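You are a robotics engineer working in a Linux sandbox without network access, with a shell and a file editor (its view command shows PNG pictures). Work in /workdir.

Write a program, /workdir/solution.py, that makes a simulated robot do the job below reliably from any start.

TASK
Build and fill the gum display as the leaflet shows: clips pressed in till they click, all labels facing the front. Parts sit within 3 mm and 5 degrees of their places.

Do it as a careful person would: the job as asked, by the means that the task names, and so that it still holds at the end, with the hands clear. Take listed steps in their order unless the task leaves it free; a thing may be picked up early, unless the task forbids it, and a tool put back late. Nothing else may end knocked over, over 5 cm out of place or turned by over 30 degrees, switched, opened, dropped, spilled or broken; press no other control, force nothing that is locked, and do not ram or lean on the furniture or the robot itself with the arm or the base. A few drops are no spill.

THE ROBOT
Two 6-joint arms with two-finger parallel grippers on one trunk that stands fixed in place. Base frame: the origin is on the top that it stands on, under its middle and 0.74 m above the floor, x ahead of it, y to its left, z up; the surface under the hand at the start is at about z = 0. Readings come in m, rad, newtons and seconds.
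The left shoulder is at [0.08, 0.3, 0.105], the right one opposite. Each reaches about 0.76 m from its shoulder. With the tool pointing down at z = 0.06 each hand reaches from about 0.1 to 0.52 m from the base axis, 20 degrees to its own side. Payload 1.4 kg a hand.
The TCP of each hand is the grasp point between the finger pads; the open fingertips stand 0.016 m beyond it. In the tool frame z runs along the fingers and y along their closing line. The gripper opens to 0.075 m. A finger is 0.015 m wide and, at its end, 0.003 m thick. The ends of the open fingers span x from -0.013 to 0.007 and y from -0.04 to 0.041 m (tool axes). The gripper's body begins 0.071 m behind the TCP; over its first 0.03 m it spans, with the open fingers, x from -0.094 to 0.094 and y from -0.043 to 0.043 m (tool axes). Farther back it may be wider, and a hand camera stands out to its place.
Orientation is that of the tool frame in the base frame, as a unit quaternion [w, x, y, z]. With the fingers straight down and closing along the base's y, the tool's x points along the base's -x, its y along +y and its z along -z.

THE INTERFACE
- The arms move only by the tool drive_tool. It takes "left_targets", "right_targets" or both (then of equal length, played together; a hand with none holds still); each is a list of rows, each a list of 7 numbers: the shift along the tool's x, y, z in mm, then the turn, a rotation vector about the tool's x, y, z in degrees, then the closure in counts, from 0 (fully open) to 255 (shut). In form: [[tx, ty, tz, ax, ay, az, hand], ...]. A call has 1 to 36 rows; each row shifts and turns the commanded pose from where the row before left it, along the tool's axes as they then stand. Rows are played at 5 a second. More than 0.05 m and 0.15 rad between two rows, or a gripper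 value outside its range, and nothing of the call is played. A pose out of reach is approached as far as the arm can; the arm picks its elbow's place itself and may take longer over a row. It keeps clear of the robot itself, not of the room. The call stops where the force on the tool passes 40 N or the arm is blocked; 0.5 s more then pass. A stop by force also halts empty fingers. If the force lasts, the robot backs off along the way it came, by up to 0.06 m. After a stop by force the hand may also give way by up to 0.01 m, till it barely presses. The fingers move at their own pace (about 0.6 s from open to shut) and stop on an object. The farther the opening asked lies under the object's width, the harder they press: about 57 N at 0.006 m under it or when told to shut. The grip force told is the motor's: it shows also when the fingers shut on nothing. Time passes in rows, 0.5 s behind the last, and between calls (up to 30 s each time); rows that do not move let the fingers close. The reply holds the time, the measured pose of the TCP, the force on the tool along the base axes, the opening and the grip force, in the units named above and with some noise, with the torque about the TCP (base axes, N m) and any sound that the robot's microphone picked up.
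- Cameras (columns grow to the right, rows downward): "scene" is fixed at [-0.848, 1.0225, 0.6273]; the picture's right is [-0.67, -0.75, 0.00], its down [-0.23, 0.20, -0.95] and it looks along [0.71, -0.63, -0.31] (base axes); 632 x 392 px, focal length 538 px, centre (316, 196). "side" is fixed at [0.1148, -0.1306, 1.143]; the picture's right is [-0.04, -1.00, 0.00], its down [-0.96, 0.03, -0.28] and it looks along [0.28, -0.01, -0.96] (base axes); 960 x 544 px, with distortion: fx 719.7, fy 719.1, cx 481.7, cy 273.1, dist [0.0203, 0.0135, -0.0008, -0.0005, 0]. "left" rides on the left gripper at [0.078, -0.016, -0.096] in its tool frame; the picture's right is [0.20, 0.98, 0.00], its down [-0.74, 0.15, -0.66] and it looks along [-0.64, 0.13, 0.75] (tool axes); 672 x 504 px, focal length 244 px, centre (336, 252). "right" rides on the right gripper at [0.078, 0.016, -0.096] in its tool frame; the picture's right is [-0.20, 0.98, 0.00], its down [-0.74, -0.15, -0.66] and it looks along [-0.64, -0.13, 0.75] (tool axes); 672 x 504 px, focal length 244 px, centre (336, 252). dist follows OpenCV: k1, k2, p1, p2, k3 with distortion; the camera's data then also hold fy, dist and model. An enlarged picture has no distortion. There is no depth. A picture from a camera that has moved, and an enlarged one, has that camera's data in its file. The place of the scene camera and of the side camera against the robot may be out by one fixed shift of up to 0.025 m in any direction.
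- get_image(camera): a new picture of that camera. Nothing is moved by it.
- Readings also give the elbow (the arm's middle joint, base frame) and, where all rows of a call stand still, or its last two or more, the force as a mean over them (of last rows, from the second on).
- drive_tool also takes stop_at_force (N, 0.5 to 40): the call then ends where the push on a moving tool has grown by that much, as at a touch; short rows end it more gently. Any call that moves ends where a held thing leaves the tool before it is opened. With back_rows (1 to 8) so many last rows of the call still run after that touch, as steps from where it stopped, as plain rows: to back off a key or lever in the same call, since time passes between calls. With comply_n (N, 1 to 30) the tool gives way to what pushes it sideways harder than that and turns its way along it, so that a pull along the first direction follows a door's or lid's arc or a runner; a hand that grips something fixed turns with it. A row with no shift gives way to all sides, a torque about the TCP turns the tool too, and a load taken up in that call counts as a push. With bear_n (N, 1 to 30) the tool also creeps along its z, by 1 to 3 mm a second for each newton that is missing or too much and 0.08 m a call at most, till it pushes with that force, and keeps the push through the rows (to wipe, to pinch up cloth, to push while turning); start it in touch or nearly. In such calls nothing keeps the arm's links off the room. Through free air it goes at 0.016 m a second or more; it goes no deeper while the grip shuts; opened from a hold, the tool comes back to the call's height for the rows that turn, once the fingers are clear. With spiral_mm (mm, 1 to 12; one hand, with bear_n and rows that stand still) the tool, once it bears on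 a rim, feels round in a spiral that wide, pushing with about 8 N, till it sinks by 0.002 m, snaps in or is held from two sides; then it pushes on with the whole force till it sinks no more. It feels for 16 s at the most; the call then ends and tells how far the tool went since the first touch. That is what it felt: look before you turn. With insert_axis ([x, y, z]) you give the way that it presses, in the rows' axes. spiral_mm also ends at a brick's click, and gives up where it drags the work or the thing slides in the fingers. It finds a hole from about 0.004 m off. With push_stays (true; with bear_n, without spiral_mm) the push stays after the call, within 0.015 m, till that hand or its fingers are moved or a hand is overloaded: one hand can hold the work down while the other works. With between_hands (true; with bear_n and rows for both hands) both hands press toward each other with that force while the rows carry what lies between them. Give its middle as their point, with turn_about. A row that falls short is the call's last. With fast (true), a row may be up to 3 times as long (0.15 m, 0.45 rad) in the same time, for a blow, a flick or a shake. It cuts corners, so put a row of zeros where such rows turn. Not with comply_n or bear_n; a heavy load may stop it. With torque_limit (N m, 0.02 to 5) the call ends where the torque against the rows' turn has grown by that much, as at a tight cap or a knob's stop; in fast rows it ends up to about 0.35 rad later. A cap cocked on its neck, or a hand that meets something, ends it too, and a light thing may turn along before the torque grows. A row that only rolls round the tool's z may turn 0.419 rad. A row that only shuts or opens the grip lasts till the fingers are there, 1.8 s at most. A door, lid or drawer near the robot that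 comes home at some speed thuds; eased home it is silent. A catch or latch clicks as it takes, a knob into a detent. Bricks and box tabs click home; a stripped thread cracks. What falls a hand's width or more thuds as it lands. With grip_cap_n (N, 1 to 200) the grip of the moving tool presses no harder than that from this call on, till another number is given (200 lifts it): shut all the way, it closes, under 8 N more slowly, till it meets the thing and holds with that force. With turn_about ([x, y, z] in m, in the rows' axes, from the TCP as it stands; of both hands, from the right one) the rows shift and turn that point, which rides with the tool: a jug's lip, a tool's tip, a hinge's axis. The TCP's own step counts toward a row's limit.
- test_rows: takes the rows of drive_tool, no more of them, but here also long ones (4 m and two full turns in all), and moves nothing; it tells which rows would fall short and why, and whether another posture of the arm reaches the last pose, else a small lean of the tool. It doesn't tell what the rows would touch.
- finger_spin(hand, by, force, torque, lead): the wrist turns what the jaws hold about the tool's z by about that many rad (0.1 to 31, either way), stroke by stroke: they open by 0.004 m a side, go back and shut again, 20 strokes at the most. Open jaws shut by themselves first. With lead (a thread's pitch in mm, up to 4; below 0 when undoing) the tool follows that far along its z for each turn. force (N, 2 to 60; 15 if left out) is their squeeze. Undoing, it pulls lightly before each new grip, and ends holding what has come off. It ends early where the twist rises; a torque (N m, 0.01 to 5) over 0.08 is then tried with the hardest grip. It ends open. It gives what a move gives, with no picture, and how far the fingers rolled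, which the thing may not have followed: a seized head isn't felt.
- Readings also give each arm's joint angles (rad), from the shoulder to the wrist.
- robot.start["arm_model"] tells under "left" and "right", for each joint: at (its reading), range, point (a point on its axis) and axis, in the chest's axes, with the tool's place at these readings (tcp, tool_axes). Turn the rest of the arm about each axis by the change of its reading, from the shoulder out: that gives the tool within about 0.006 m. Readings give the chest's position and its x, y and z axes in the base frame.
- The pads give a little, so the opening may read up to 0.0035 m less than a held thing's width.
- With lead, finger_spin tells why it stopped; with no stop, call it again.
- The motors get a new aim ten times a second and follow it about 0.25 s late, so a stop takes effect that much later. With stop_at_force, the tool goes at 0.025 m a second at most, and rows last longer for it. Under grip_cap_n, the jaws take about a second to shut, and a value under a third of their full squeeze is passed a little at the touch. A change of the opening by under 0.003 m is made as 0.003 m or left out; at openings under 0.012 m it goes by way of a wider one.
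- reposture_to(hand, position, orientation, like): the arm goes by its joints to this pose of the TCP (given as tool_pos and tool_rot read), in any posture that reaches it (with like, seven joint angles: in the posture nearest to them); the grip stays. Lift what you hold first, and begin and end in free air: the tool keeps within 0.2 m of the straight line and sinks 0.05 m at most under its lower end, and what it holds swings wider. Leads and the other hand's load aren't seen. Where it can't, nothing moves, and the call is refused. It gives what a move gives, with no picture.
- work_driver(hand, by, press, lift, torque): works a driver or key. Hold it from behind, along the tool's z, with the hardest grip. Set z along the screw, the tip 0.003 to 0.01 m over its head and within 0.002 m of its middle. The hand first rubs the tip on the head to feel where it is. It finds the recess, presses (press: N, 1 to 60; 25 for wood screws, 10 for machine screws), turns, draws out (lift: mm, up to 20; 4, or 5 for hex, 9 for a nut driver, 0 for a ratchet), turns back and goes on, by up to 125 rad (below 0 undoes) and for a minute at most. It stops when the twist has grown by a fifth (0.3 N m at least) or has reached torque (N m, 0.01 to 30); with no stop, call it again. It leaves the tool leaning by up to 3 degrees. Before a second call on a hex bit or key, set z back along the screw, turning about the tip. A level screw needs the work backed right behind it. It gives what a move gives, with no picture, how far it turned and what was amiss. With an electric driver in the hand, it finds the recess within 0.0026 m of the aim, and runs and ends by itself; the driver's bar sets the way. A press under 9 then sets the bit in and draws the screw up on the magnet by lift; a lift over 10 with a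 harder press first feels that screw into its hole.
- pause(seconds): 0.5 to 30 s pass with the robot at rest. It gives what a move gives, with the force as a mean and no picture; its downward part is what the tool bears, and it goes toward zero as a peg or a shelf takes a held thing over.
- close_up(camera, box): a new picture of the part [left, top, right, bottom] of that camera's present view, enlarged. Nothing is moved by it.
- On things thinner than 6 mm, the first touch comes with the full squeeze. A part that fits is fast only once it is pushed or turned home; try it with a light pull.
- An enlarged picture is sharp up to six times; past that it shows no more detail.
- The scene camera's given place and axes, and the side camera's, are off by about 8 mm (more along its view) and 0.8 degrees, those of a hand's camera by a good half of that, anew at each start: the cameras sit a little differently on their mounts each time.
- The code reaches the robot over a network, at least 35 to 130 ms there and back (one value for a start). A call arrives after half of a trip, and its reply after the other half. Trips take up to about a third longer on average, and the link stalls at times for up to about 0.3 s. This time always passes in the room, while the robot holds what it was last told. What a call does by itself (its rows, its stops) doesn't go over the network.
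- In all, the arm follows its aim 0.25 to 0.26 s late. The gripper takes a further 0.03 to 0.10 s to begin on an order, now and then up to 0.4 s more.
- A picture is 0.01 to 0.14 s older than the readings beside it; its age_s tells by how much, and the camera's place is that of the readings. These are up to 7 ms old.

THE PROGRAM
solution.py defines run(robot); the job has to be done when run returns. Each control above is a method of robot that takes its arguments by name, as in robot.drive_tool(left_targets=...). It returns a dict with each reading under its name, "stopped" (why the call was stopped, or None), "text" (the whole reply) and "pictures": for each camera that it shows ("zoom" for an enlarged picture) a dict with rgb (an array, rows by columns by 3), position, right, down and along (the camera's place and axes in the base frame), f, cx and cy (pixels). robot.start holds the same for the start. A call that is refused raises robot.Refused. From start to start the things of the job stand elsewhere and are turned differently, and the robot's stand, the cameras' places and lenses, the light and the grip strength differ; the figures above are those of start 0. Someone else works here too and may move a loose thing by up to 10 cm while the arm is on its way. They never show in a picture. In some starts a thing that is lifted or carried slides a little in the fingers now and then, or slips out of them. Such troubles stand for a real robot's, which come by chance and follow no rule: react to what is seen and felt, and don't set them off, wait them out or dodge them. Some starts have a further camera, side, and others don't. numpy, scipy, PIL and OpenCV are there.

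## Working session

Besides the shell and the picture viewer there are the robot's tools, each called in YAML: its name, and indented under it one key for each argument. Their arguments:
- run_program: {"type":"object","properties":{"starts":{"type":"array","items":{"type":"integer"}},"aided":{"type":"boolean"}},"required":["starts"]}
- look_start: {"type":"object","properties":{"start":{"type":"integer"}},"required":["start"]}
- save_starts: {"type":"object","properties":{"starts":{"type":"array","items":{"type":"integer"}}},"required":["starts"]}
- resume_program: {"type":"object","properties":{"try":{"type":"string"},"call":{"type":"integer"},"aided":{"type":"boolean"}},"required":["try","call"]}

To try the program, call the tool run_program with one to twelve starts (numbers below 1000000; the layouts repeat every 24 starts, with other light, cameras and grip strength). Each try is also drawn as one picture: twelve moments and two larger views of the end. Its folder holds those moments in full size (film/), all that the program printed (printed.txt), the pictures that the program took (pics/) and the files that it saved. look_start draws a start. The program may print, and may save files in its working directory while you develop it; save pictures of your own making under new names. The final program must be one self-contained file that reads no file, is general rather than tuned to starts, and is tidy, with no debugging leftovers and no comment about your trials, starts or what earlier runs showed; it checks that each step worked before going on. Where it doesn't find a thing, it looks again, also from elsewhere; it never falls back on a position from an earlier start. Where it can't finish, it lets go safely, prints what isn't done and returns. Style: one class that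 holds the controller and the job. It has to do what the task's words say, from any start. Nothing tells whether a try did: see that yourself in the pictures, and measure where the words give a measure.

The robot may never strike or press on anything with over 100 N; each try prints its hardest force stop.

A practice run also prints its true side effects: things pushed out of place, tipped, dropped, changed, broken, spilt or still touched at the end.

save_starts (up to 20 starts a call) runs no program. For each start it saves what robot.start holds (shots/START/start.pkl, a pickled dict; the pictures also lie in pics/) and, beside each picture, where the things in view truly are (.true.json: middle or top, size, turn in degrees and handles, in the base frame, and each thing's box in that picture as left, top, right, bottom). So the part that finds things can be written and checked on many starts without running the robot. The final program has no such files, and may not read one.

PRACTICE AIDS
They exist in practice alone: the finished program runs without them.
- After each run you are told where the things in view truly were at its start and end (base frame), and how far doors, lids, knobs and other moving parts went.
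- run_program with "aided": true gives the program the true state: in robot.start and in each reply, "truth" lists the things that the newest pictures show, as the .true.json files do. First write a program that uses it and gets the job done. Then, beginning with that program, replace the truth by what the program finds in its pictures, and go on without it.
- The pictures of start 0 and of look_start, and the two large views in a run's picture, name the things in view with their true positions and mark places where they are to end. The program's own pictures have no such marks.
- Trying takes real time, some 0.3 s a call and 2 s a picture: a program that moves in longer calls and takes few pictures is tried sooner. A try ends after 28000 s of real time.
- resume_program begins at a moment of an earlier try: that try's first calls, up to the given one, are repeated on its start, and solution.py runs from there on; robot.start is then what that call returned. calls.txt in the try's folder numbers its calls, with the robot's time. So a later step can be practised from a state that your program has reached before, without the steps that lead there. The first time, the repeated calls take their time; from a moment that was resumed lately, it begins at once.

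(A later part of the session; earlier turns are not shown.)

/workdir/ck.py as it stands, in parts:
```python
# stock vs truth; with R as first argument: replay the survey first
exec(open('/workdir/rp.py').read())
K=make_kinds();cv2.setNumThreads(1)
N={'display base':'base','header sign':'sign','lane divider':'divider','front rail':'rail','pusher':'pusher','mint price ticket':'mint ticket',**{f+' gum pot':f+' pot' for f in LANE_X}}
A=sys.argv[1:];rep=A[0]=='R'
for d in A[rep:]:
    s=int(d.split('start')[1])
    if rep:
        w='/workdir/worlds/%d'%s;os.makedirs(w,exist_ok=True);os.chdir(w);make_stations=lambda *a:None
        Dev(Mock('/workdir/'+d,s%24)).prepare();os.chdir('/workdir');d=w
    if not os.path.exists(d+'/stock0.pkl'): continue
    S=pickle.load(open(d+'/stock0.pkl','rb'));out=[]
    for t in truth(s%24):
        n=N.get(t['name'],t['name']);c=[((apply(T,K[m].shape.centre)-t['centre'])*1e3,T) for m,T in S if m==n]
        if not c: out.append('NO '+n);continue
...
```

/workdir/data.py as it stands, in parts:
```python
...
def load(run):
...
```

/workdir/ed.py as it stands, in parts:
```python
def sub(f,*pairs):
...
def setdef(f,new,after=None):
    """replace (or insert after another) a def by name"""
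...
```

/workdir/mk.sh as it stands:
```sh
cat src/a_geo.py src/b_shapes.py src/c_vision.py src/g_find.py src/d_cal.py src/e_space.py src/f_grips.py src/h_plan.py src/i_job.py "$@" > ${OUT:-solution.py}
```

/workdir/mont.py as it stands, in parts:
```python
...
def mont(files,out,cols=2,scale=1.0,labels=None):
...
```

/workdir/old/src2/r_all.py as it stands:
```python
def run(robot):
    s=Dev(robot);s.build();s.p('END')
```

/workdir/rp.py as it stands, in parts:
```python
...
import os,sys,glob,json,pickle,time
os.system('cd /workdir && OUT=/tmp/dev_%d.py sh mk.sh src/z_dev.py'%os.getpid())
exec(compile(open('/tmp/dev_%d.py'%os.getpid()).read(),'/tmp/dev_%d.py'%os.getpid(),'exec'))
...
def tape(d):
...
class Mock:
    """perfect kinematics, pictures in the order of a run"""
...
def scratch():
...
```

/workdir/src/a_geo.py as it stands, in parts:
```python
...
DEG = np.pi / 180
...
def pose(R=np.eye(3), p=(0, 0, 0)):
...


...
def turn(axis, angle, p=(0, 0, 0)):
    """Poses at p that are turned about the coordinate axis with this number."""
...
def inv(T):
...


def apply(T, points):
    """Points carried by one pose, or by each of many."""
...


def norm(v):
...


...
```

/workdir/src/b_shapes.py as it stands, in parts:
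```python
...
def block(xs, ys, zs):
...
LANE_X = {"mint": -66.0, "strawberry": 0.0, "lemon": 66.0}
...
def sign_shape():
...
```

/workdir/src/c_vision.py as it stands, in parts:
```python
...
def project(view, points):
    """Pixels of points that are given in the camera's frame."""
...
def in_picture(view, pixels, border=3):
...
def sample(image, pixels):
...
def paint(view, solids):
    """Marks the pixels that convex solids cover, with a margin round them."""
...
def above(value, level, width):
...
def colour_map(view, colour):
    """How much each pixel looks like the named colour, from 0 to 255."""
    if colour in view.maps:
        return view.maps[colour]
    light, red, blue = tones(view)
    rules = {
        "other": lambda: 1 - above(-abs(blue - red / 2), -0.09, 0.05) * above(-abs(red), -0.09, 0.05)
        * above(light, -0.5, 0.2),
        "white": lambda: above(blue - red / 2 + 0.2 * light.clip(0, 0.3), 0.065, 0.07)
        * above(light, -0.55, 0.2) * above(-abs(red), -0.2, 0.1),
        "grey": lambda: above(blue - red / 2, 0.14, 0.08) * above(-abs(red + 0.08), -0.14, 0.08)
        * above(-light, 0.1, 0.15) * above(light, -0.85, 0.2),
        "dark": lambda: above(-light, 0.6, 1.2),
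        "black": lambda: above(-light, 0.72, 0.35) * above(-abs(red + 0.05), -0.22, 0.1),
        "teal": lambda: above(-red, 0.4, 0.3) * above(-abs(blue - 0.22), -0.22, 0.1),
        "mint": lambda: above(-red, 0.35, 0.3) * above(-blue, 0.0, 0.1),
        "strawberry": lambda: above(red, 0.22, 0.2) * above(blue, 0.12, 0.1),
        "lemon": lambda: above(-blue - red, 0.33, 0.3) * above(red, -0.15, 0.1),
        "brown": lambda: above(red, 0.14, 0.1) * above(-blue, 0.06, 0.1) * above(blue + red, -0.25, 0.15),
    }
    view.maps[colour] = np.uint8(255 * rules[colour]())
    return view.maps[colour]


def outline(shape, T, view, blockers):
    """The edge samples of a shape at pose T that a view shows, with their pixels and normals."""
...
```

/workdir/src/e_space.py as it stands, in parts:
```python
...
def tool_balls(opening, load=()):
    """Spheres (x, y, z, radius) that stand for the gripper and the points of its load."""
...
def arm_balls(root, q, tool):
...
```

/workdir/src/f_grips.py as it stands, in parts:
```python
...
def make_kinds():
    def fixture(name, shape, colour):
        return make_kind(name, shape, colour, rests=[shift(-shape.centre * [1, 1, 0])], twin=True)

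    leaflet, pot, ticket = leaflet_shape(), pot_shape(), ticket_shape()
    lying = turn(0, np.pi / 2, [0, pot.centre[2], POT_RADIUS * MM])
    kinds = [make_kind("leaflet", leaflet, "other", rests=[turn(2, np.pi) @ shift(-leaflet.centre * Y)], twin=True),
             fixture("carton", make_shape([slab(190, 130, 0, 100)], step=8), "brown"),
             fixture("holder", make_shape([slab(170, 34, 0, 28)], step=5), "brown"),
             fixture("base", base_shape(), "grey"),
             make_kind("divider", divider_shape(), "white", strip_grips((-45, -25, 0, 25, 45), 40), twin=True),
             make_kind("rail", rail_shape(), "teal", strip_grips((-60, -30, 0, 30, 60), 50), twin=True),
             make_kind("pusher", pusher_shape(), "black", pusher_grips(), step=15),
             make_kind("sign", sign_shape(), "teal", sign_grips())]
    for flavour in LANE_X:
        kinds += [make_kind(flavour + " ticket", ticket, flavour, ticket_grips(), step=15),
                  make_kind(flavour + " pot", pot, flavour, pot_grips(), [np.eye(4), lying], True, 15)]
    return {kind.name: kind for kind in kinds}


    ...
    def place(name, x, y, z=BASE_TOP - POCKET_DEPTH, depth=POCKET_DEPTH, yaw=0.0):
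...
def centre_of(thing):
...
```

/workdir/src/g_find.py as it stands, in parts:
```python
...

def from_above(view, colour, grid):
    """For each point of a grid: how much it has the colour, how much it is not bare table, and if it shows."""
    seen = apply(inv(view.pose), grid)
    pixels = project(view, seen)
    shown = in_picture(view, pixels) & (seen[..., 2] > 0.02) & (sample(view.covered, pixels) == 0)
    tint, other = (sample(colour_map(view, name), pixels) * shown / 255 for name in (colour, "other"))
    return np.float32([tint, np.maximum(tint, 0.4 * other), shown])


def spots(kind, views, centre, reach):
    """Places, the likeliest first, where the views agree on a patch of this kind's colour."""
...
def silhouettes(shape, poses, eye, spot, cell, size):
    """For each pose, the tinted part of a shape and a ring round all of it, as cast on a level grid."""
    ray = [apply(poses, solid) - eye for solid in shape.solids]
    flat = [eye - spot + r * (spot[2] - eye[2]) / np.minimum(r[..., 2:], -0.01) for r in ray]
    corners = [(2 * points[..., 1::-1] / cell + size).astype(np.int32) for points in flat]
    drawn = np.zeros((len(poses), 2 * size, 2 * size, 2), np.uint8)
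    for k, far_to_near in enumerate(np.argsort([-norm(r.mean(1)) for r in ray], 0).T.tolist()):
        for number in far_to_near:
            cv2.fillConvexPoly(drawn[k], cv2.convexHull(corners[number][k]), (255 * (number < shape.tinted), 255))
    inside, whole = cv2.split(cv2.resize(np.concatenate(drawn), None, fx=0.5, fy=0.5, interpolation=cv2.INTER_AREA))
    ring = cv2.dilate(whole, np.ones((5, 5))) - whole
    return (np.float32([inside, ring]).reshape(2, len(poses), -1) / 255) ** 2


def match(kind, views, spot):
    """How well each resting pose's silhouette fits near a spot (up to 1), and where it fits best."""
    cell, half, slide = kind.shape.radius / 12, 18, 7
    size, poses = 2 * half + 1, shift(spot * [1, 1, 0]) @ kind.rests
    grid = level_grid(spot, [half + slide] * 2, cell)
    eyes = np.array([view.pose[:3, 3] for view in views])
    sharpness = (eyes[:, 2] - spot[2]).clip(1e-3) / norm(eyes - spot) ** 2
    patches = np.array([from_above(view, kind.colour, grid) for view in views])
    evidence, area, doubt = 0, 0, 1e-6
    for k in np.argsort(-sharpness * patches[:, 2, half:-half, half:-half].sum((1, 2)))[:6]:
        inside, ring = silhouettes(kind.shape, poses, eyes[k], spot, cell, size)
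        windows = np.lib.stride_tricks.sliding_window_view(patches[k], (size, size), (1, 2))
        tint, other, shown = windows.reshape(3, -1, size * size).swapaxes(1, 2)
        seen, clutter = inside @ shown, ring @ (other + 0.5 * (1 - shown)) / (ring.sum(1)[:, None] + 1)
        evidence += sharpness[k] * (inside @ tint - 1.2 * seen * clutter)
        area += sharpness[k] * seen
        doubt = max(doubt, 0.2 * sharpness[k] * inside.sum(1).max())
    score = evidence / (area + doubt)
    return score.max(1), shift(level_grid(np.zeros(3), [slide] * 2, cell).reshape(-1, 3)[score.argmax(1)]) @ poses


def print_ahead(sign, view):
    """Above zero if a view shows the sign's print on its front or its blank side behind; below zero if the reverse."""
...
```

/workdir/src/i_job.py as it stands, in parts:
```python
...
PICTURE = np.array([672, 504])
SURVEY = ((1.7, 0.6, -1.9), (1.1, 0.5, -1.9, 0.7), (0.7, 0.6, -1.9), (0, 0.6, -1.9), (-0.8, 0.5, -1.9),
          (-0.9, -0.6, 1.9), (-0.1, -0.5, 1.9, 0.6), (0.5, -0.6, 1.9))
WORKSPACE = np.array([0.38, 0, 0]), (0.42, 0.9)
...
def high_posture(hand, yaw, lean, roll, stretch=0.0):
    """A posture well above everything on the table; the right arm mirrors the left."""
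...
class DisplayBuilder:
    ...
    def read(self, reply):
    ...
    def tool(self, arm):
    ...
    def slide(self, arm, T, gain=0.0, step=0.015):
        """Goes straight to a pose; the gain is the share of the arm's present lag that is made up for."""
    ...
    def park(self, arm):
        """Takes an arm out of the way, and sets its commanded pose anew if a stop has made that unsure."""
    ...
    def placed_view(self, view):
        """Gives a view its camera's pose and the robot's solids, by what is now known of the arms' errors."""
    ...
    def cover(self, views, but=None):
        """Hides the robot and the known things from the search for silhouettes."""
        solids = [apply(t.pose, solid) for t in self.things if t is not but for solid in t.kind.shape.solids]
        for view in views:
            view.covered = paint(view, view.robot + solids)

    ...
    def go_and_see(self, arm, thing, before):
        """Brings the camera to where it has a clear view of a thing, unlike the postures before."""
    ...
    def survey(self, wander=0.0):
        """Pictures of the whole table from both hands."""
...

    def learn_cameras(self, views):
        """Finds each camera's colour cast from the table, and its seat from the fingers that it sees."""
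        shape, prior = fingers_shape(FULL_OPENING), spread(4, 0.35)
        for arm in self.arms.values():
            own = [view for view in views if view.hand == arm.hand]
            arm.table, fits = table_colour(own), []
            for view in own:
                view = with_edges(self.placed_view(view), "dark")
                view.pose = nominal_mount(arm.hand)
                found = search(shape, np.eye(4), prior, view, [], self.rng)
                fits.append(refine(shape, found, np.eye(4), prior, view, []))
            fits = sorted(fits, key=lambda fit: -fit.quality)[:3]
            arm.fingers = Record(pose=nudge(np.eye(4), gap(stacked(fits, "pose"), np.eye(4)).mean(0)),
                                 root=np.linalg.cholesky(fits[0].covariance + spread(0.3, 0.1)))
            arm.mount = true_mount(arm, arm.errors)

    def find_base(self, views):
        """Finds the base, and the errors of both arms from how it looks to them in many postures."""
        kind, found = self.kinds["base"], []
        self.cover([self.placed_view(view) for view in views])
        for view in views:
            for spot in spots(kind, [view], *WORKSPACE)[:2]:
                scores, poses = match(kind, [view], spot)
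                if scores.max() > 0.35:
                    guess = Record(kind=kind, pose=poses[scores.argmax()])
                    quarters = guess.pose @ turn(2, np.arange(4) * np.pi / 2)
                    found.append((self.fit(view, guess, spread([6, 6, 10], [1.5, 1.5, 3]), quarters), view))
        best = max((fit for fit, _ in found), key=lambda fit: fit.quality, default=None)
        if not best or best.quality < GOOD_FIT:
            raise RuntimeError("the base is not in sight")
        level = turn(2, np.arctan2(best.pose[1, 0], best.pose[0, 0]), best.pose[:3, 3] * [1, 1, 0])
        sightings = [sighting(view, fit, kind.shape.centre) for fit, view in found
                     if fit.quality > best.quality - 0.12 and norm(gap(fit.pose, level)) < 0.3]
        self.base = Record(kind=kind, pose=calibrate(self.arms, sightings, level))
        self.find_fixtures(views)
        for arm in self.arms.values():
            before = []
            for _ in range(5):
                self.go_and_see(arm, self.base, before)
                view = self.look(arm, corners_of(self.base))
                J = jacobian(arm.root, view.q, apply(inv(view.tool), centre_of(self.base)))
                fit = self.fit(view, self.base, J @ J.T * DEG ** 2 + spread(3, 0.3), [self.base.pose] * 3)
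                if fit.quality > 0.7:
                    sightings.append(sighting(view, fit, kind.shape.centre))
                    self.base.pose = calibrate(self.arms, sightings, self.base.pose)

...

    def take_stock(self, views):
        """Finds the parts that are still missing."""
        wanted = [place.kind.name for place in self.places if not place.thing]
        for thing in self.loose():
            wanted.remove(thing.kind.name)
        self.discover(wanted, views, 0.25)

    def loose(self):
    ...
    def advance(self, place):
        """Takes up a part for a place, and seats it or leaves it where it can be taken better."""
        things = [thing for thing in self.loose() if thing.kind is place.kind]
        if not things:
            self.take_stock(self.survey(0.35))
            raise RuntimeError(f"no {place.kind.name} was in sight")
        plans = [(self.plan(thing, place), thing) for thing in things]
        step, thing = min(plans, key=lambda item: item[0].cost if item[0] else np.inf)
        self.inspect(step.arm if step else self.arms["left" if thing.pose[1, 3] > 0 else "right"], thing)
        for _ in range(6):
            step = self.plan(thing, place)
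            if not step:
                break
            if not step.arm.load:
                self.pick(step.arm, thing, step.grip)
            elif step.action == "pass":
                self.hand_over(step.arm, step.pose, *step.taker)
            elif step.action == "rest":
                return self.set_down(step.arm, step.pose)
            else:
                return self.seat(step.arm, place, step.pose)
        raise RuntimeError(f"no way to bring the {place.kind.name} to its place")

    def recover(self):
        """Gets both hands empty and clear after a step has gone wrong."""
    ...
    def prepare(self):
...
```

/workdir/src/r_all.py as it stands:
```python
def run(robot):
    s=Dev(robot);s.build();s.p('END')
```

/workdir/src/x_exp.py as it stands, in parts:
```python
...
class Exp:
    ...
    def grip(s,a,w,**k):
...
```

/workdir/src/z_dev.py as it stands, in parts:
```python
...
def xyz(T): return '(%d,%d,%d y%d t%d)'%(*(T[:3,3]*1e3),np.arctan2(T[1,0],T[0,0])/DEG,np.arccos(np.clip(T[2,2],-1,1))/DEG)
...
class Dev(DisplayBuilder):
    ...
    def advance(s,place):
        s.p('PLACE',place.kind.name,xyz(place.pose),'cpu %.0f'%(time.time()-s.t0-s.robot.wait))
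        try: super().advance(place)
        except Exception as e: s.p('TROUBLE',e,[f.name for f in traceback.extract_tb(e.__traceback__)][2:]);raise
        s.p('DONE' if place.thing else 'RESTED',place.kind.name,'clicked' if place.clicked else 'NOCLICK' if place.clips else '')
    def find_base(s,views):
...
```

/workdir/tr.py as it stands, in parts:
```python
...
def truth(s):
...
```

```bash
cd /workdir && cat >> rp.py <<'EOF'
def surveyed(s,d):
    """Dev with calibrated arms, things and the survey's views"""
    w='/workdir/worlds/%d'%s if not os.path.exists(d+'/tape.pkl') or '018_' in d else d
    scratch();D=Dev(Mock(d,s%24));arms,G,B=pickle.load(open(w+'/sight.pkl','rb'))
    for h,a in arms.items(): vars(D.arms[h]).update(vars(a))
    for a in D.arms.values(): D.park(a)
    V=D.survey() if d else None
    D.things=[Record(kind=D.kinds[n],pose=T) for n,T in pickle.load(open(w+'/stock0.pkl','rb'))];D.base=D.things[0]
    return D,V
def crop(v,p,r=50,size=260,cov=True,items=()):
    u=project(v,apply(inv(v.pose),np.array(p)));im=v.rgb[...,::-1].copy();k=size/2/r
    if cov: im[cv2.Canny(v.covered*255,50,50)>0]=(255,0,0)
    im=cv2.warpAffine(im,np.c_[np.eye(2)*k,-(u-r)*k],(size,size),flags=cv2.INTER_CUBIC)
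    for t in items:
        for w in outline(t.kind.shape,t.pose,v,[]).pixels: cv2.circle(im,tuple(((w-u+r)*k*8).round().astype(int)),6,(0,0,255),-1,cv2.LINE_AA,3)
    return im
def sees(v,p): c=apply(inv(v.pose),np.array(p));return c[2]>0 and in_picture(v,project(v,c))
EOF
cat > t12.py <<'EOF'
exec(open('/workdir/rp.py').read())
I=[]
for s,p in ((12,[.099,-.438,.068]),(13,[.081,-.432,.068]),(19,[.097,-.457,.068])):
    D,V=surveyed(s,'/workdir/runs/018_start%d'%s);all_=D.things;D.things=D.things[:6];D.cover(V);k=D.kinds['mint pot'];p=np.array(p)
    S=spots(k,V,*WORKSPACE);print(s,[i for i,x in enumerate(S) if norm((x-p)[:2])<.03],len(S),match(k,V,p)[0].max(),[ '%.2f'%match(k,V,x)[0].max() for x in S[:12]],xyz(D.things[5].pose),np.round([print_ahead(D.things[5],v) for v in V],2))
    I+=([crop(v,p) for v in V if sees(v,p) and v.hand=='right']+[np.zeros((9,9,3),np.uint8)]*6)[:6]
mont(I,'/workdir/v/a.png',6)
EOF
python t12.py
```

```text
12 [2, 3] 7 0.46280014053323953 ['0.73', '0.56', '0.44', '0.46', '0.53', '0.00', '0.34'] (334,-624,4 y0 t0) [-0. -0. -0. -0. -0. -0. -0. -0. -0.  0. -0. -0. -0. -0. -0. -0.]
13 [2, 3] 7 0.41477100611072776 ['0.47', '0.71', '0.40', '0.43', '0.48', '0.56', '0.07'] (244,-464,4 y169 t0) [ 0.  0.  0.  0.  0.  0.  0.  0. -0. -0.  0.  0.  0.  0.  0. -0.]
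19 [2] 7 0.5523375399360656 ['0.77', '0.45', '0.55', '0.44', '0.14', '0.34', '0.00'] (381,-536,4 y-170 t0) [ 0.  0.  0.  0.  0.  0.  0.  0. -0. -0.  0.  0.  0.  0.  0.  0.]
```

View /workdir/v/a.png

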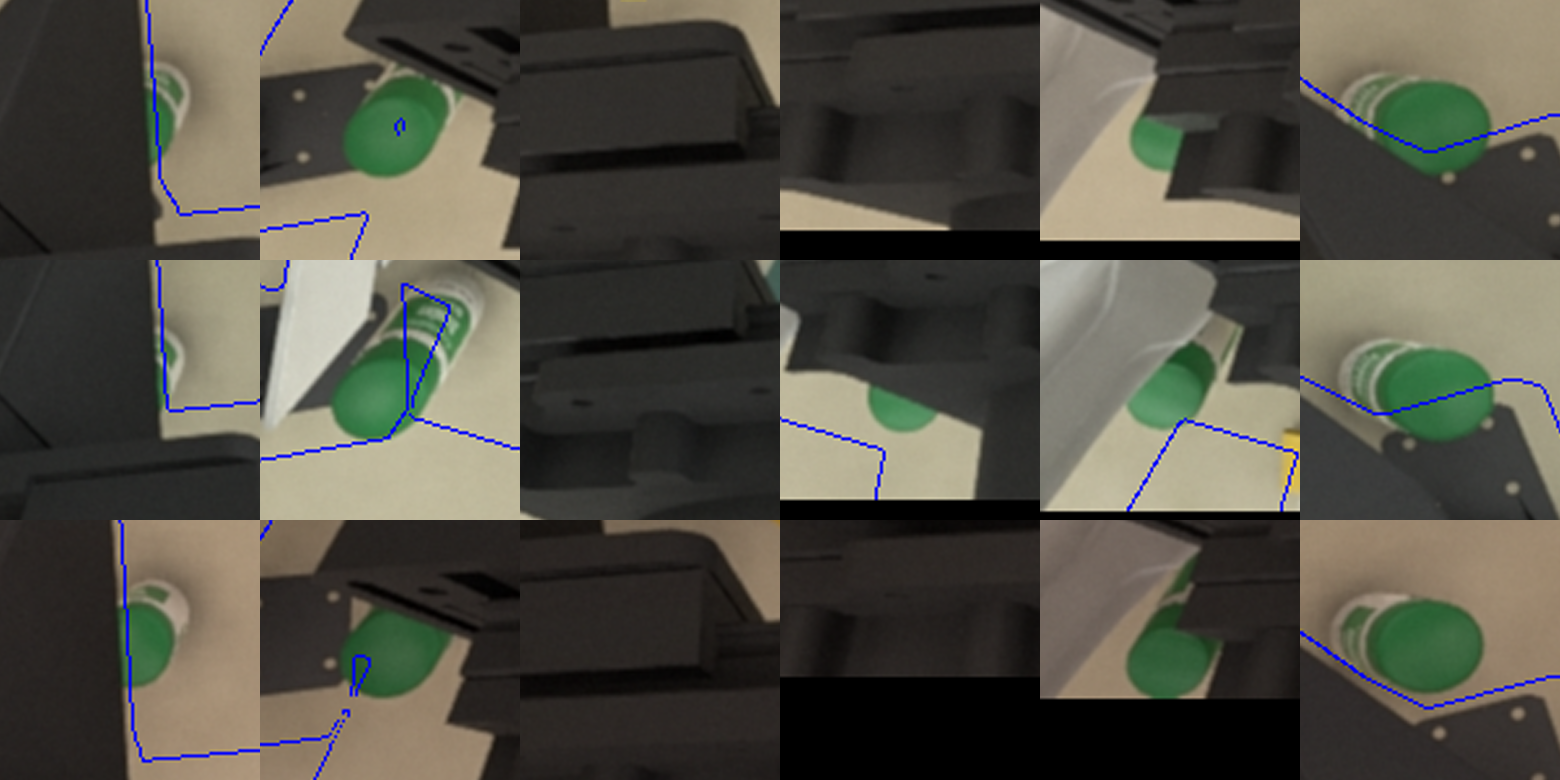

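```bash
cd /workdir && cat > t7.py <<'EOF'
exec(open('/workdir/rp.py').read())
scratch();D=Dev(Mock(None,0));a=D.arms['right']
g=np.mgrid[.04:.72:.02,-.85:.15:.02].reshape(2,-1).T;r=norm(g-[.06,-.3]);g=g[(r>.11)&(r<.72)&((g[:,1]<-.35)|(g[:,0]<.56))];G=np.c_[g,np.full(len(g),.03)]
C=[];W=[]
def cov(p):
    q=high_posture('right',*p)
    v=D.placed_view(Record(rgb=np.zeros((504,672,3)),focal=244,centre=np.array([336,252]),hand='right',opening=.075,q=q,other=(D.arms['left'],high_posture('left',1,0,0),.075)));m=paint(v,v.robot)
    s=apply(inv(v.pose),G);u=project(v,s);e=v.pose[:3,3]-G
    return (in_picture(v,u,15)&(sample(m,u[:,None])[:,0]==0))*np.clip(e[:,2]/norm(e)**2/2,0,1)**2
for yaw in np.arange(-1.2,2.3,.2):
  for lr in ((.6,-1.9),(-.6,1.9),(.4,-1.),(-.4,1.),(0,0)):
    for st in (-.7,-.35,0,.35,.7):
        C.append((round(yaw,1),*lr,st));W.append(cov(C[-1]))
W=np.array(W);f=lambda t:-np.exp(-1.2*t).sum(-1)
old=sum(cov(p) for p in SURVEY);print('old',f(old),np.percentile(old,[0,2,10,50]))
for n in (7,8):
    S=[0]*n
    for it in range(6*n):
        S.pop(0);S.append(int(np.argmax(f(W[S].sum(0)+W))))
    t=W[S].sum(0);print(f(t),np.percentile(t,[0,2,10,50]),sorted([tuple(map(float,C[k])) for k in S],key=lambda p:(p[1],p[0])))
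for st in (-.7,0,.7): print((arm_balls(a.root,high_posture('right',0,0,0,st),tool_balls(.075))[3:]@[0,0,1,-1]).min(),(arm_balls(a.root,high_posture('right',0,.6,-1.9,st),tool_balls(.075))[11:]@[0,0,1,-1]).min())
EOF
python t7.py
```

```text
old -118.03077620517891 [0.   0.7  1.47 2.51]
-106.74662945612754 [0.   0.82 1.61 2.62] [(0.2, -0.6, 1.9, 0.0), (-0.4, 0.6, -1.9, -0.35), (0.2, 0.6, -1.9, 0.0), (0.4, 0.6, -1.9, 0.0), (1.0, 0.6, -1.9, 0.0), (1.4, 0.6, -1.9, 0.7), (1.8, 0.6, -1.9, 0.0)]
-76.05739561849244 [0.   1.11 1.76 2.87] [(-0.0, -0.6, 1.9, 0.0), (0.6, -0.6, 1.9, 0.35), (-0.2, 0.6, -1.9, -0.35), (-0.0, 0.6, -1.9, 0.0), (0.4, 0.6, -1.9, 0.0), (0.8, 0.6, -1.9, 0.0), (1.4, 0.6, -1.9, 0.7), (1.6, 0.6, -1.9, 0.35)]
0.10061821481377643 0.1600357837525974
0.23206183930651333 0.2861836865298767
0.24436388480108248 0.29193029256943337
```

```bash
cd /workdir && cat > t7.py <<'EOF'
exec(open('/workdir/rp.py').read())
scratch();D=Dev(Mock(None,0));a=D.arms['right']
def cov(p,G):
    q=high_posture('right',*p)
    v=D.placed_view(Record(rgb=np.zeros((504,672,3)),focal=244,centre=np.array([336,252]),hand='right',opening=.075,q=q,other=(D.arms['left'],high_posture('left',1,0,0),.075)));m=paint(v,v.robot[6:])
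    u=project(v,apply(inv(v.pose),G));return (in_picture(v,u,15)&(sample(m,u[:,None])[:,0]==0)).mean()
C=[(round(float(yaw),1),*lr,st) for yaw in np.arange(-1.6,2.4,.2) for lr in ((.6,-1.9),(-.6,1.9)) for st in (-.35,0,.35,.7)]
for ys in ((-.42,-.44,-.46),(-.18,-.16,-.14)):
    G=block((.05,.08,.11),ys,(.02,.07));print([round(float(cov(p,G)),1) for p in SURVEY],sorted([(round(float(cov(p,G)),2),p) for p in C])[::-1][:9])
EOF
python t7.py
```

```text
[0.2, 0.6, 0.0, 0.0, 0.0, 0.0, 0.0, 0.9] [(1.0, (2.2, 0.6, -1.9, 0.7)), (1.0, (1.8, 0.6, -1.9, -0.35)), (1.0, (1.6, 0.6, -1.9, -0.35)), (1.0, (0.8, -0.6, 1.9, 0.35)), (1.0, (0.4, -0.6, 1.9, 0)), (1.0, (0.2, -0.6, 1.9, 0)), (1.0, (-0.0, -0.6, 1.9, 0)), (1.0, (-0.0, -0.6, 1.9, -0.35)), (1.0, (-0.2, -0.6, 1.9, -0.35))]
[0.2, 0.0, 1.0, 0.8, 0.1, 0.0, 0.0, 0.6] [(1.0, (0.8, 0.6, -1.9, 0)), (1.0, (0.6, 0.6, -1.9, 0)), (1.0, (0.4, 0.6, -1.9, 0.35)), (1.0, (0.4, 0.6, -1.9, 0)), (1.0, (0.2, 0.6, -1.9, 0.35)), (1.0, (0.2, 0.6, -1.9, 0)), (1.0, (-0.0, 0.6, -1.9, 0.35)), (1.0, (-0.2, 0.6, -1.9, 0.35)), (1.0, (-0.6, 0.6, -1.9, 0.7))]
```

```bash
cd /workdir && python - <<'EOF'
from ed import *
setdef('g_find','''
def from_above(view, colour, grid):
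    """For each point of a grid: how much it has the colour, how much it is not bare table, and if it shows."""
    seen = apply(inv(view.pose), grid)
    pixels = project(view, seen)
    tint, other = (sample(colour_map(view, name), pixels) / 255 for name in (colour, "other"))
    not_robot = (tint > 0.5) & (colour in LANE_X)
    shown = in_picture(view, pixels) & (seen[..., 2] > 0.02) & (sample(view.covered, pixels) <= not_robot)
    return np.float32([tint, np.maximum(tint, 0.4 * other), shown]) * shown
''')
sub('g_find','''the tinted part of a shape and a ring round all of it''','''a shape's tinted part, its plain part and a ring round both''',
'''[inside, ring]).reshape(2,''','''[inside, whole - inside, ring]).reshape(3,''','inside, ring = silh','inside, plain, ring = silh',
'''1.2 * seen * clutter)''','''seen * (1.2 * clutter + 0.6 * bare))''',
'''        evidence += ''','''        bare = plain @ (shown - other / 0.4).clip(0) / ((plain + 0.5 * inside).sum(1)[:, None] + 1)
        evidence += ''')
sub('i_job','view.covered = paint(view, view.robot + solids)','view.covered = paint(view, view.robot) + 2 * paint(view, solids)','Hides the robot and the known things from','Hides the robot (1) and the known things (2) from')
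EOF
cat > t12.py <<'EOF'
exec(open('/workdir/rp.py').read())
I=[]
for s,p in ((12,[.099,-.438,.068]),(13,[.081,-.432,.068]),(19,[.097,-.457,.068])):
    D,V=surveyed(s,'/workdir/runs/018_start%d'%s);all_=D.things;D.things=D.things[:6];D.cover(V);k=D.kinds['mint pot'];p=np.array(p)
    S=spots(k,V,*WORKSPACE);print(s,[i for i,x in enumerate(S) if norm((x-p)[:2])<.03],len(S),match(k,V,p)[0].max(),[ '%.2f'%match(k,V,x)[0].max() for x in S[:12]])
    t=D.things[5];D.cover(V,t);print(np.round([print_ahead(t,v) for v in V],2));p=apply(t.pose,[0,0,.14])
    I+=([crop(v,p,90,items=[t]) for v in V if sees(v,p) and v.hand=='right']+[np.zeros((9,9,3),np.uint8)]*6)[:6]
mont(I,'/workdir/v/a.png',6)
EOF
python t12.py
```

```text
12 [2, 3] 8 0.42371626733053797 ['0.60', '0.18', '0.43', '0.44', '-0.13', '0.16', '0.00', '0.13']
[-0.   -0.   -0.   -0.   -0.   -0.54 -0.   -0.    0.23 -0.01 -0.12 -0.   -0.   -0.   -0.    0.68]
13 [2] 8 0.4351651519954353 ['0.13', '0.64', '0.45', '0.43', '0.08', '-0.01', '0.26', '0.16']
[ 0.    0.    0.    0.    0.    0.09  0.    0.    0.75  0.49 -0.23  0.    0.    0.    0.01  0.28]
19 [2] 8 0.45343623497015423 ['0.65', '0.14', '0.46', '-0.13', '0.11', '0.00', '0.07', '0.00']
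[0.   0.   0.   0.   0.   0.52 0.   0.   0.   0.66 0.21 0.   0.   0.   0.13 0.  ]
```

View /workdir/v/a.png

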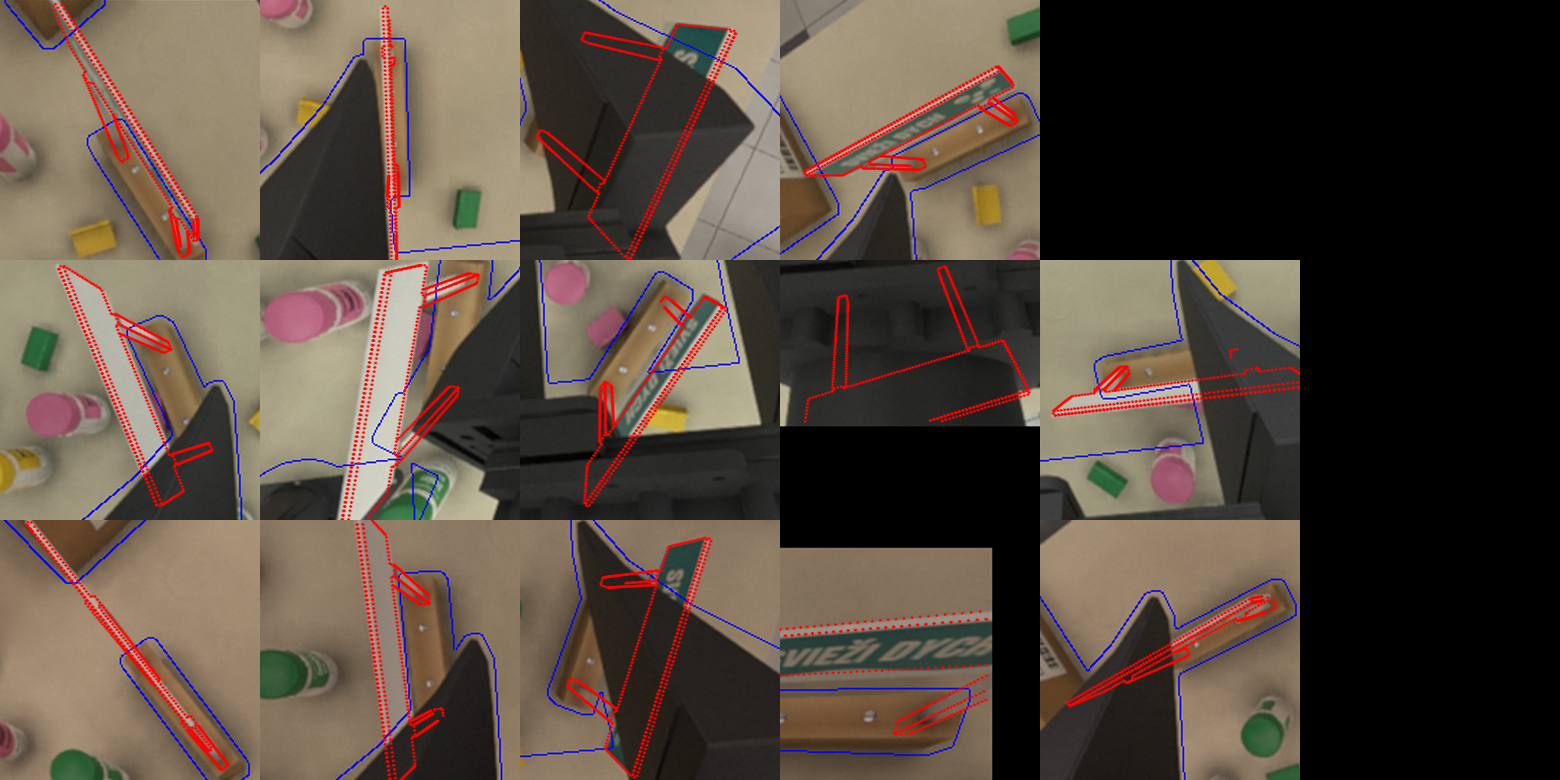

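```bash
cd /workdir && python - <<'EOF'
from ed import *
sub('c_vision','''        "mint": lambda''','''        "pale teal": lambda: above(-red, 0.2, 0.12) * above(blue, 0.0, 0.1),
        "mint": lambda''')
sub('f_grips','sign_shape(), "teal"','sign_shape(), "pale teal"')
EOF
time (python ck.py R runs/018_start{12,13,14,15,16,17} & python ck.py R runs/018_start{18,19,20,21,22,23}; wait)
cat > sim.py <<'EOF'
# whole job with perfect perception, on saved worlds
exec(open('/workdir/rp.py').read())
class Sim(Dev):
    def look(s,arm,around=None): return None
    def measure(s,arm,thing,prior): return inv(s.tool(arm))@thing.pose
    def inspect(s,arm,thing): s.go_and_see(arm,thing,[])
    def check(s,*a): return True
    def read(s,r):
        super().read(r)
        for a in s.arms.values():
            if not a.asked_opening: a.opening=a.w
    def grasp(s,arm,thing,grip,*a): arm.w=grip.width;s.acts+=arm.hand[0].upper();super().grasp(arm,thing,grip,*a)
    def set_down(s,*a): s.acts+='_';super().set_down(*a)
    def press(s,arm,T,force): s.slide(arm,T);return force>10
for st in map(int,sys.argv[1:]):
    w='/workdir/worlds/%d'%st;os.makedirs(w+'/sim',exist_ok=True);os.chdir(w+'/sim');t0=time.time()
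    D=Sim(Mock(None,st%24));arms,G,B=pickle.load(open(w+'/sight.pkl','rb'))
    for h,a in arms.items(): vars(D.arms[h]).update(vars(a))
    for n in ('survey','learn_cameras','find_base','find_fixtures','take_stock'): setattr(D,n,lambda *a:None)
    D.prepare();D.things=[Record(kind=D.kinds[n],pose=T) for n,T in pickle.load(open(w+'/stock0.pkl','rb'))];D.base=D.things[0];out=[]
    for t in truth(st%24):
        if 'pot' in t['name']: x=min(D.things,key=lambda x:norm(centre_of(x)-t['centre']));x.pose=turn(2,t['yaw']*DEG,x.pose[:3,3])
    for pl in D.places:
        D.acts=''
        for k in range(4):
            try: D.advance(pl)
            except RuntimeError as e:
                D.acts+='!%s@%s!'%(str(e)[:11].replace(' ','-'),[f.name for f in traceback.extract_tb(e.__traceback__) if f.name not in('travel','posture','slide')][-1]);D.recover()
                if 'no way' in str(e) or 'in sight' in str(e): break
            if pl.thing: break
        if not pl.thing:
            c=[t for t in D.loose() if t.kind is pl.kind]
            if c: D.acts+=xyz(c[0].pose).replace(' ','');pl.thing=c[0];c[0].pose=D.base.pose@pl.pose
        out.append(pl.kind.name.split()[-1][:2]+':'+D.acts)
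    print(st,'%.0fs cpu %.0f'%(D.robot.t,time.time()-t0),*out,flush=True)
EOF
python sim.py 15
```

```text
18 23 base [ 0. -1.  0.]
12 23 base [-0. -0.  0.]
19 23 base [ 2. -0.  0.]
13 23 base [1. 3. 0.]
20 23 base [ 1. -2.  0.] rail [-10.  -8.  -0.]
14 23 base [-0.  0.  0.]
21 23 base [1. 1. 0.]
15 23 base [-0. -1.  0.]
22 23 base [2. 1. 0.]
16 23 base [0. 0. 0.]
23 23 base [ 0. -1.  0.]
17 23 base [1. 4. 0.]
15 639s cpu 26 di:LR di:LR di:LR di:LR pu:LR pu:LR pu:LR ra:LR ti:RL ti:RL ti:RL_R po:R po:R po:R po:R po:R po:R si:RL
real	1m59.121s
user	3m51.979s
sys	0m0.985s
```

```bash
cd /workdir && time (python sim.py 12 13 14 16 17 & python sim.py 18 19 20 21 22 23; wait)
```

```text
18 592s cpu 24 di:LR di:LR di:LR di:LR pu:LR pu:LR pu:LR ra:LR ti:RL ti:LR ti:LR po:R po:R po:R po:R po:R po:R si:RL
12 685s cpu 27 di:LR di:LR di:LR di:LR pu:LR pu:RL pu:RL ra:LR ti:RLR ti:RL_R ti:R_LR po:R po:R po:R po:R po:R po:R si:RLR
19 581s cpu 25 di:LR di:LR di:LR di:LR pu:LR pu:LR pu:LR ra:LR ti:RL ti:LR ti:LR po:R po:R po:R po:R po:R po:R si:RL
13 591s cpu 25 di:RL di:LR di:LR di:LR pu:LR pu:LR pu:L_LR ra:LR ti:RL ti:!no-way-to-b@advance!(239,-434,7y150t103) ti:RL po:R po:R po:R po:R po:L po:R si:RL
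20 633s cpu 23 di:LR di:LR di:LR di:LR pu:LR pu:LR pu:LR ra:LR ti:RL ti:RL ti:R_LR po:R po:R po:R po:R po:R po:R_R si:RL
14 629s cpu 22 di:LR di:LR di:LR di:LR pu:LR pu:LR pu:LR ra:LR ti:RL ti:RL ti:RL po:R po:R po:R po:R po:L po:R si:RL
21 580s cpu 22 di:R di:LR di:LR di:!no-way-to-b@advance!(578,150,7y-67t99) pu:LR pu:LR pu:LR ra:LR ti:R_LR ti:RL ti:R_LR po:R po:R po:R po:R po:R po:!no-way-to-b@advance!(578,-712,0y0t0) si:RL
16 606s cpu 21 di:RL di:LR di:LR di:LR pu:LR pu:LR pu:LR ra:LR ti:RL ti:RL ti:RL po:R po:R po:R po:R po:R po:R si:R
22 624s cpu 23 di:LR di:LR di:LR di:LR pu:LR pu:LR pu:LR ra:LR ti:RL ti:RL ti:R_LR po:R po:R po:R po:R po:R po:R si:RL
17 667s cpu 26 di:R di:LR di:LR di:LR pu:LR pu:R_LR pu:!no-way-to-b@advance!(581,254,12y29t90) ra:LR ti:RL_R ti:RL_R ti:R_LR po:R po:R po:R po:R po:R po:R si:RLR
23 592s cpu 24 di:LR di:LR di:LR di:LR pu:LR pu:RL_R pu:R_LR ra:LR ti:RL ti:RL ti:!no-way-to-b@advance!(383,-586,7y0t103) po:R po:R po:R po:R po:!no-way-to-b@advance!(611,-736,0y14t0) po:R si:RL
real	2m21.176s
user	4m18.432s
sys	0m3.123s
```

```bash
cd /workdir
python - <<'EOF'
from ed import *
sub('i_job','''            for _ in range(6):
                try:
                    self.advance(place)
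                except (RuntimeError, self.robot.Refused) as trouble:
                    print(trouble)
                    self.recover()
                if place.thing:
                    break
''','''            for _ in range(4):
                if not place.thing and not self.attempt(self.advance, place):
                    self.attempt(self.recover)
''')
setdef('i_job','''
    def attempt(self, step, *arguments):
        """Takes a step and tells whether it worked."""
        try:
            step(*arguments)
        except (RuntimeError, self.robot.Refused) as trouble:
            self.trouble = trouble
            return False
        return True
''','prepare')
sub('i_job','''SURVEY = ((1.7, 0.6, -1.9), (1.1, 0.5, -1.9, 0.7), (0.7, 0.6, -1.9), (0, 0.6, -1.9), (-0.8, 0.5, -1.9),
          (-0.9, -0.6, 1.9), (-0.1, -0.5, 1.9, 0.6), (0.5, -0.6, 1.9))''','''SURVEY = ((1.7, 0.6, -1.9, -0.35), (1.2, 0.5, -1.9, 0.7), (0.7, 0.6, -1.9), (0, 0.6, -1.9), (-0.8, 0.5, -1.9),
          (-0.9, -0.6, 1.9), (-0.1, -0.6, 1.9, 0.3), (0.5, -0.6, 1.9))''')
sub('z_dev','''        try: super().advance(place)
        except Exception as e: s.p('TROUBLE',e,[f.name for f in traceback.extract_tb(e.__traceback__)][2:]);raise
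''','''        super().advance(place)
''')
open('src/z_dev.py','a').write('''    def attempt(s,*a):
        r=super().attempt(*a)
        if not r: e=s.trouble;s.p('TROUBLE',e,*dict.fromkeys(f.name for f in traceback.extract_tb(e.__traceback__)[1:]))
        return r
''')
EOF
sh mk.sh src/z_dev.py src/r_all.py
```

```text
(no output)
```

run_program:
  starts: [18,0]

```text
start 18: the program ran to its end; ended at 1279 s after 884 calls; force stops 0; side effects: none; picture: runs/019_start18/film.png
truly, at the start (base frame, m): display base middle [0.404, -0.188, 0.019], turned -90.0 degrees; mint gum pot middle [0.398, -0.527, 0.038], turned 88.0 degrees; mint gum pot middle [0.192, -0.391, 0.038], turned 47.0 degrees; strawberry gum pot middle [0.432, -0.384, 0.038], turned -158.0 degrees; strawberry gum pot middle [0.658, -0.446, 0.038], turned 80.0 degrees; lemon gum pot middle [0.529, -0.441, 0.038], turned 147.0 degrees; lemon gum pot middle [0.346, -0.44, 0.038], turned 33.0 degrees; header sign middle [0.453, -0.609, 0.089], turned -173.0 degrees; lane divider middle [0.474, 0.163, 0.005], turned 8.0 degrees; lane divider middle [0.147, 0.172, 0.005], turned -106.0 degrees; lane divider middle [0.194, 0.009, 0.005], turned -161.0 degrees; lane divider middle [0.375, 0.065, 0.005], turned 102.0 degrees; front rail middle [0.36, 0.288, 0.005], turned -87.0 degrees; pusher middle [0.259, 0.131, 0.012], turned -172.0 degrees; mint price ticket middle [0.165, -0.484, 0.004], turned -70.0 degrees; pusher middle [0.27, 0.036, 0.012], turned 148.0 degrees
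truly, at the end (base frame, m): display base middle [0.404, -0.188, 0.019], turned -90.0 degrees; mint gum pot middle [0.42, -0.123, 0.052], turned 96.0 degrees; mint gum pot middle [0.373, -0.123, 0.052], turned 97.0 degrees; strawberry gum pot middle [0.428, -0.188, 0.052], turned -93.0 degrees; strawberry gum pot middle [0.383, -0.197, 0.052], turned 99.0 degrees; lemon gum pot middle [0.37, -0.253, 0.052], turned 95.0 degrees; lemon gum pot middle [0.42, -0.254, 0.052], turned 85.0 degrees; header sign middle [0.34, -0.104, 0.092], turned -78.0 degrees; lane divider middle [0.414, -0.287, 0.029], turned 90.0 degrees; lane divider middle [0.413, -0.155, 0.029], turned 90.0 degrees; lane divider middle [0.413, -0.089, 0.029], turned 91.0 degrees; lane divider middle [0.414, -0.221, 0.029], turned 91.0 degrees; front rail middle [0.226, 0.078, 0.005], turned -107.0 degrees; pusher middle [0.462, -0.122, 0.038], turned -90.0 degrees; mint price ticket middle [0.313, -0.123, 0.025], turned -89.0 degrees; pusher middle [0.463, -0.188, 0.038], turned -90.0 degrees

start 0: the program ran to its end; ended at 1021 s after 752 calls; force stops 0; side effects: none; picture: runs/019_start0/film.png
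truly, at the start (base frame, m): display base middle [0.434, -0.169, 0.019], turned -76.0 degrees; mint gum pot middle [0.428, -0.362, 0.038], turned -100.0 degrees; mint gum pot middle [0.33, -0.359, 0.038], turned 28.0 degrees; strawberry gum pot middle [0.18, -0.268, 0.038], turned -176.0 degrees; strawberry gum pot middle [0.64, -0.39, 0.038], turned 76.0 degrees; lemon gum pot middle [0.516, -0.637, 0.038], turned -28.0 degrees; lemon gum pot middle [0.493, -0.428, 0.038], turned -91.0 degrees; header sign middle [0.428, -0.541, 0.089], turned -173.0 degrees; lane divider middle [0.381, -0.003, 0.02], turned -83.0 degrees; lane divider middle [0.293, 0.087, 0.02], turned -83.0 degrees; lane divider middle [0.254, 0.359, 0.005], turned 113.0 degrees; lane divider middle [0.471, 0.106, 0.005], turned -139.0 degrees; front rail middle [0.409, 0.254, 0.013], turned 18.0 degrees; pusher middle [0.153, -0.065, 0.012], turned -103.0 degrees; mint price ticket middle [0.419, -0.467, 0.004], turned -167.0 degrees; pusher middle [0.232, 0.023, 0.012], turned 86.0 degrees
truly, at the end (base frame, m): display base middle [0.433, -0.168, 0.019], turned -76.0 degrees; mint gum pot middle [0.387, -0.112, 0.052], turned -70.0 degrees; mint gum pot middle [0.436, -0.1, 0.052], turned 109.0 degrees; strawberry gum pot middle [0.401, -0.177, 0.052], turned 110.0 degrees; strawberry gum pot middle [0.45, -0.165, 0.052], turned 110.0 degrees; lemon gum pot middle [0.419, -0.241, 0.052], turned -66.0 degrees; lemon gum pot middle [0.471, -0.222, 0.052], turned -88.0 degrees; header sign middle [0.567, -0.158, 0.058], turned -82.0 degrees; lane divider middle [0.419, -0.069, 0.029], turned -76.0 degrees; lane divider middle [0.435, -0.134, 0.029], turned -76.0 degrees; lane divider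 middle [0.467, -0.262, 0.029], turned 104.0 degrees; lane divider middle [0.451, -0.198, 0.029], turned 104.0 degrees; front rail middle [0.372, -0.184, 0.027], turned -76.0 degrees; pusher middle [0.491, -0.154, 0.038], turned -76.0 degrees; mint price ticket middle [0.33, -0.125, 0.025], turned -76.0 degrees; pusher middle [0.507, -0.218, 0.038], turned -76.0 degrees
```

```bash
cd /workdir; for d in runs/019_*; do echo $d; grep "TROUBLE\|DONE\|RESTED\|!!\|text\|LAG" $d/log.txt | cut -c1-170; done
```

```text
runs/019_start0
81 160s   !! None snap
84 163s DONE divider clicked
106 186s   !! None snap
109 190s DONE divider clicked
143 237s   !! None snap
146 241s DONE divider clicked
186 295s   !! None snap
189 299s DONE divider clicked
239 360s   !! None snap
242 364s DONE pusher clicked
274 412s   !! None snap
277 416s DONE pusher clicked
320 473s   !! None snap
323 477s DONE pusher clicked
352 519s   !! stopped in row 8 (left hand): the arm was blocked; the commanded pose is now the measured one None
352 519s   text stops so far: 1 stopped in row 8 (left hand): the arm was blocked; the commanded pose is now the measured one
352 519s TROUBLE the left arm was stopped: stopped in row 8 (left hand): the arm was blocked; the commanded pose is now the measured one advance seat <genexpr> press driv
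353 521s   LAG left [-0.85  1.66 -2.49  4.5  -2.22 -0.47]
359 532s   text left hand out of reach, approached as far as the arm can: row 22 (row 22: joint 4 at its end (1 is at the shoulder); short by 0.01 m and 0.052 rad) stops 
359 532s   LAG left [-5.38  1.57 -7.41  4.43 -3.62 -0.  ]
388 571s DONE rail NOCLICK
435 629s   !! None snap
438 633s DONE mint ticket clicked
478 682s   !! None snap
481 685s DONE strawberry ticket clicked
508 726s RESTED lemon ticket NOCLICK
532 759s   !! None snap
535 762s DONE lemon ticket clicked
557 784s DONE mint pot 
572 803s TROUBLE the base is not where it should be advance seat lower_into measure
606 848s DONE strawberry pot 
628 873s DONE lemon pot 
650 894s DONE mint pot 
672 917s DONE strawberry pot 
700 950s DONE lemon pot 
751 1017s DONE sign 
runs/019_start18
96 187s   !! None snap
99 191s DONE divider clicked
136 239s   !! None snap
139 243s DONE divider clicked
178 297s   !! None snap
181 300s DONE divider clicked
217 344s   !! None snap
220 348s DONE divider clicked
257 402s   !! None snap
260 406s DONE pusher clicked
295 460s   !! None snap
298 464s DONE pusher clicked
335 518s   !! None snap
338 522s DONE pusher clicked
358 551s TROUBLE the fingers did not get the rail advance hand_over grasp
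389 602s TROUBLE the fingers did not get the rail advance hand_over grasp
420 654s TROUBLE the fingers did not get the rail advance hand_over grasp
448 699s TROUBLE the fingers did not get the rail advance hand_over grasp
503 786s   !! None snap
506 790s DONE mint ticket clicked
547 840s   !! None snap
550 843s DONE strawberry ticket clicked
582 897s RESTED lemon ticket NOCLICK
602 927s   !! None snap
605 931s DONE lemon ticket clicked
633 960s DONE mint pot 
656 985s DONE strawberry pot 
676 1007s DONE lemon pot 
687 1019s   !! stopped in row 1 (right hand): the held thing left the tool; the commanded pose is now the measured one None
687 1019s   text stopped in row 1 (right hand): the held thing left the tool; the commanded pose is now the measured one
687 1019s TROUBLE the right arm was stopped: stopped in row 1 (right hand): the held thing left the tool; the commanded pose is now the measured one advance seat lower_in
706 1043s RESTED mint pot 
732 1068s DONE mint pot 
755 1097s DONE strawberry pot 
780 1128s DONE lemon pot 
805 1165s   LAG left [-0.45 -1.3   2.81 -1.11 -0.87 -0.92]
808 1166s TROUBLE the base is not where it should be advance seat lower_into measure
829 1199s   LAG left [-0.17 -1.02  4.15 -3.06 -0.13 -1.22]
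832 1200s TROUBLE the base is not where it should be advance seat lower_into measure
851 1231s   LAG left [-0.03 -0.83  2.9  -1.04 -0.14 -0.55]
854 1232s TROUBLE the base is not where it should be advance seat lower_into measure
877 1265s TROUBLE the base is not where it should be advance seat lower_into measure
```

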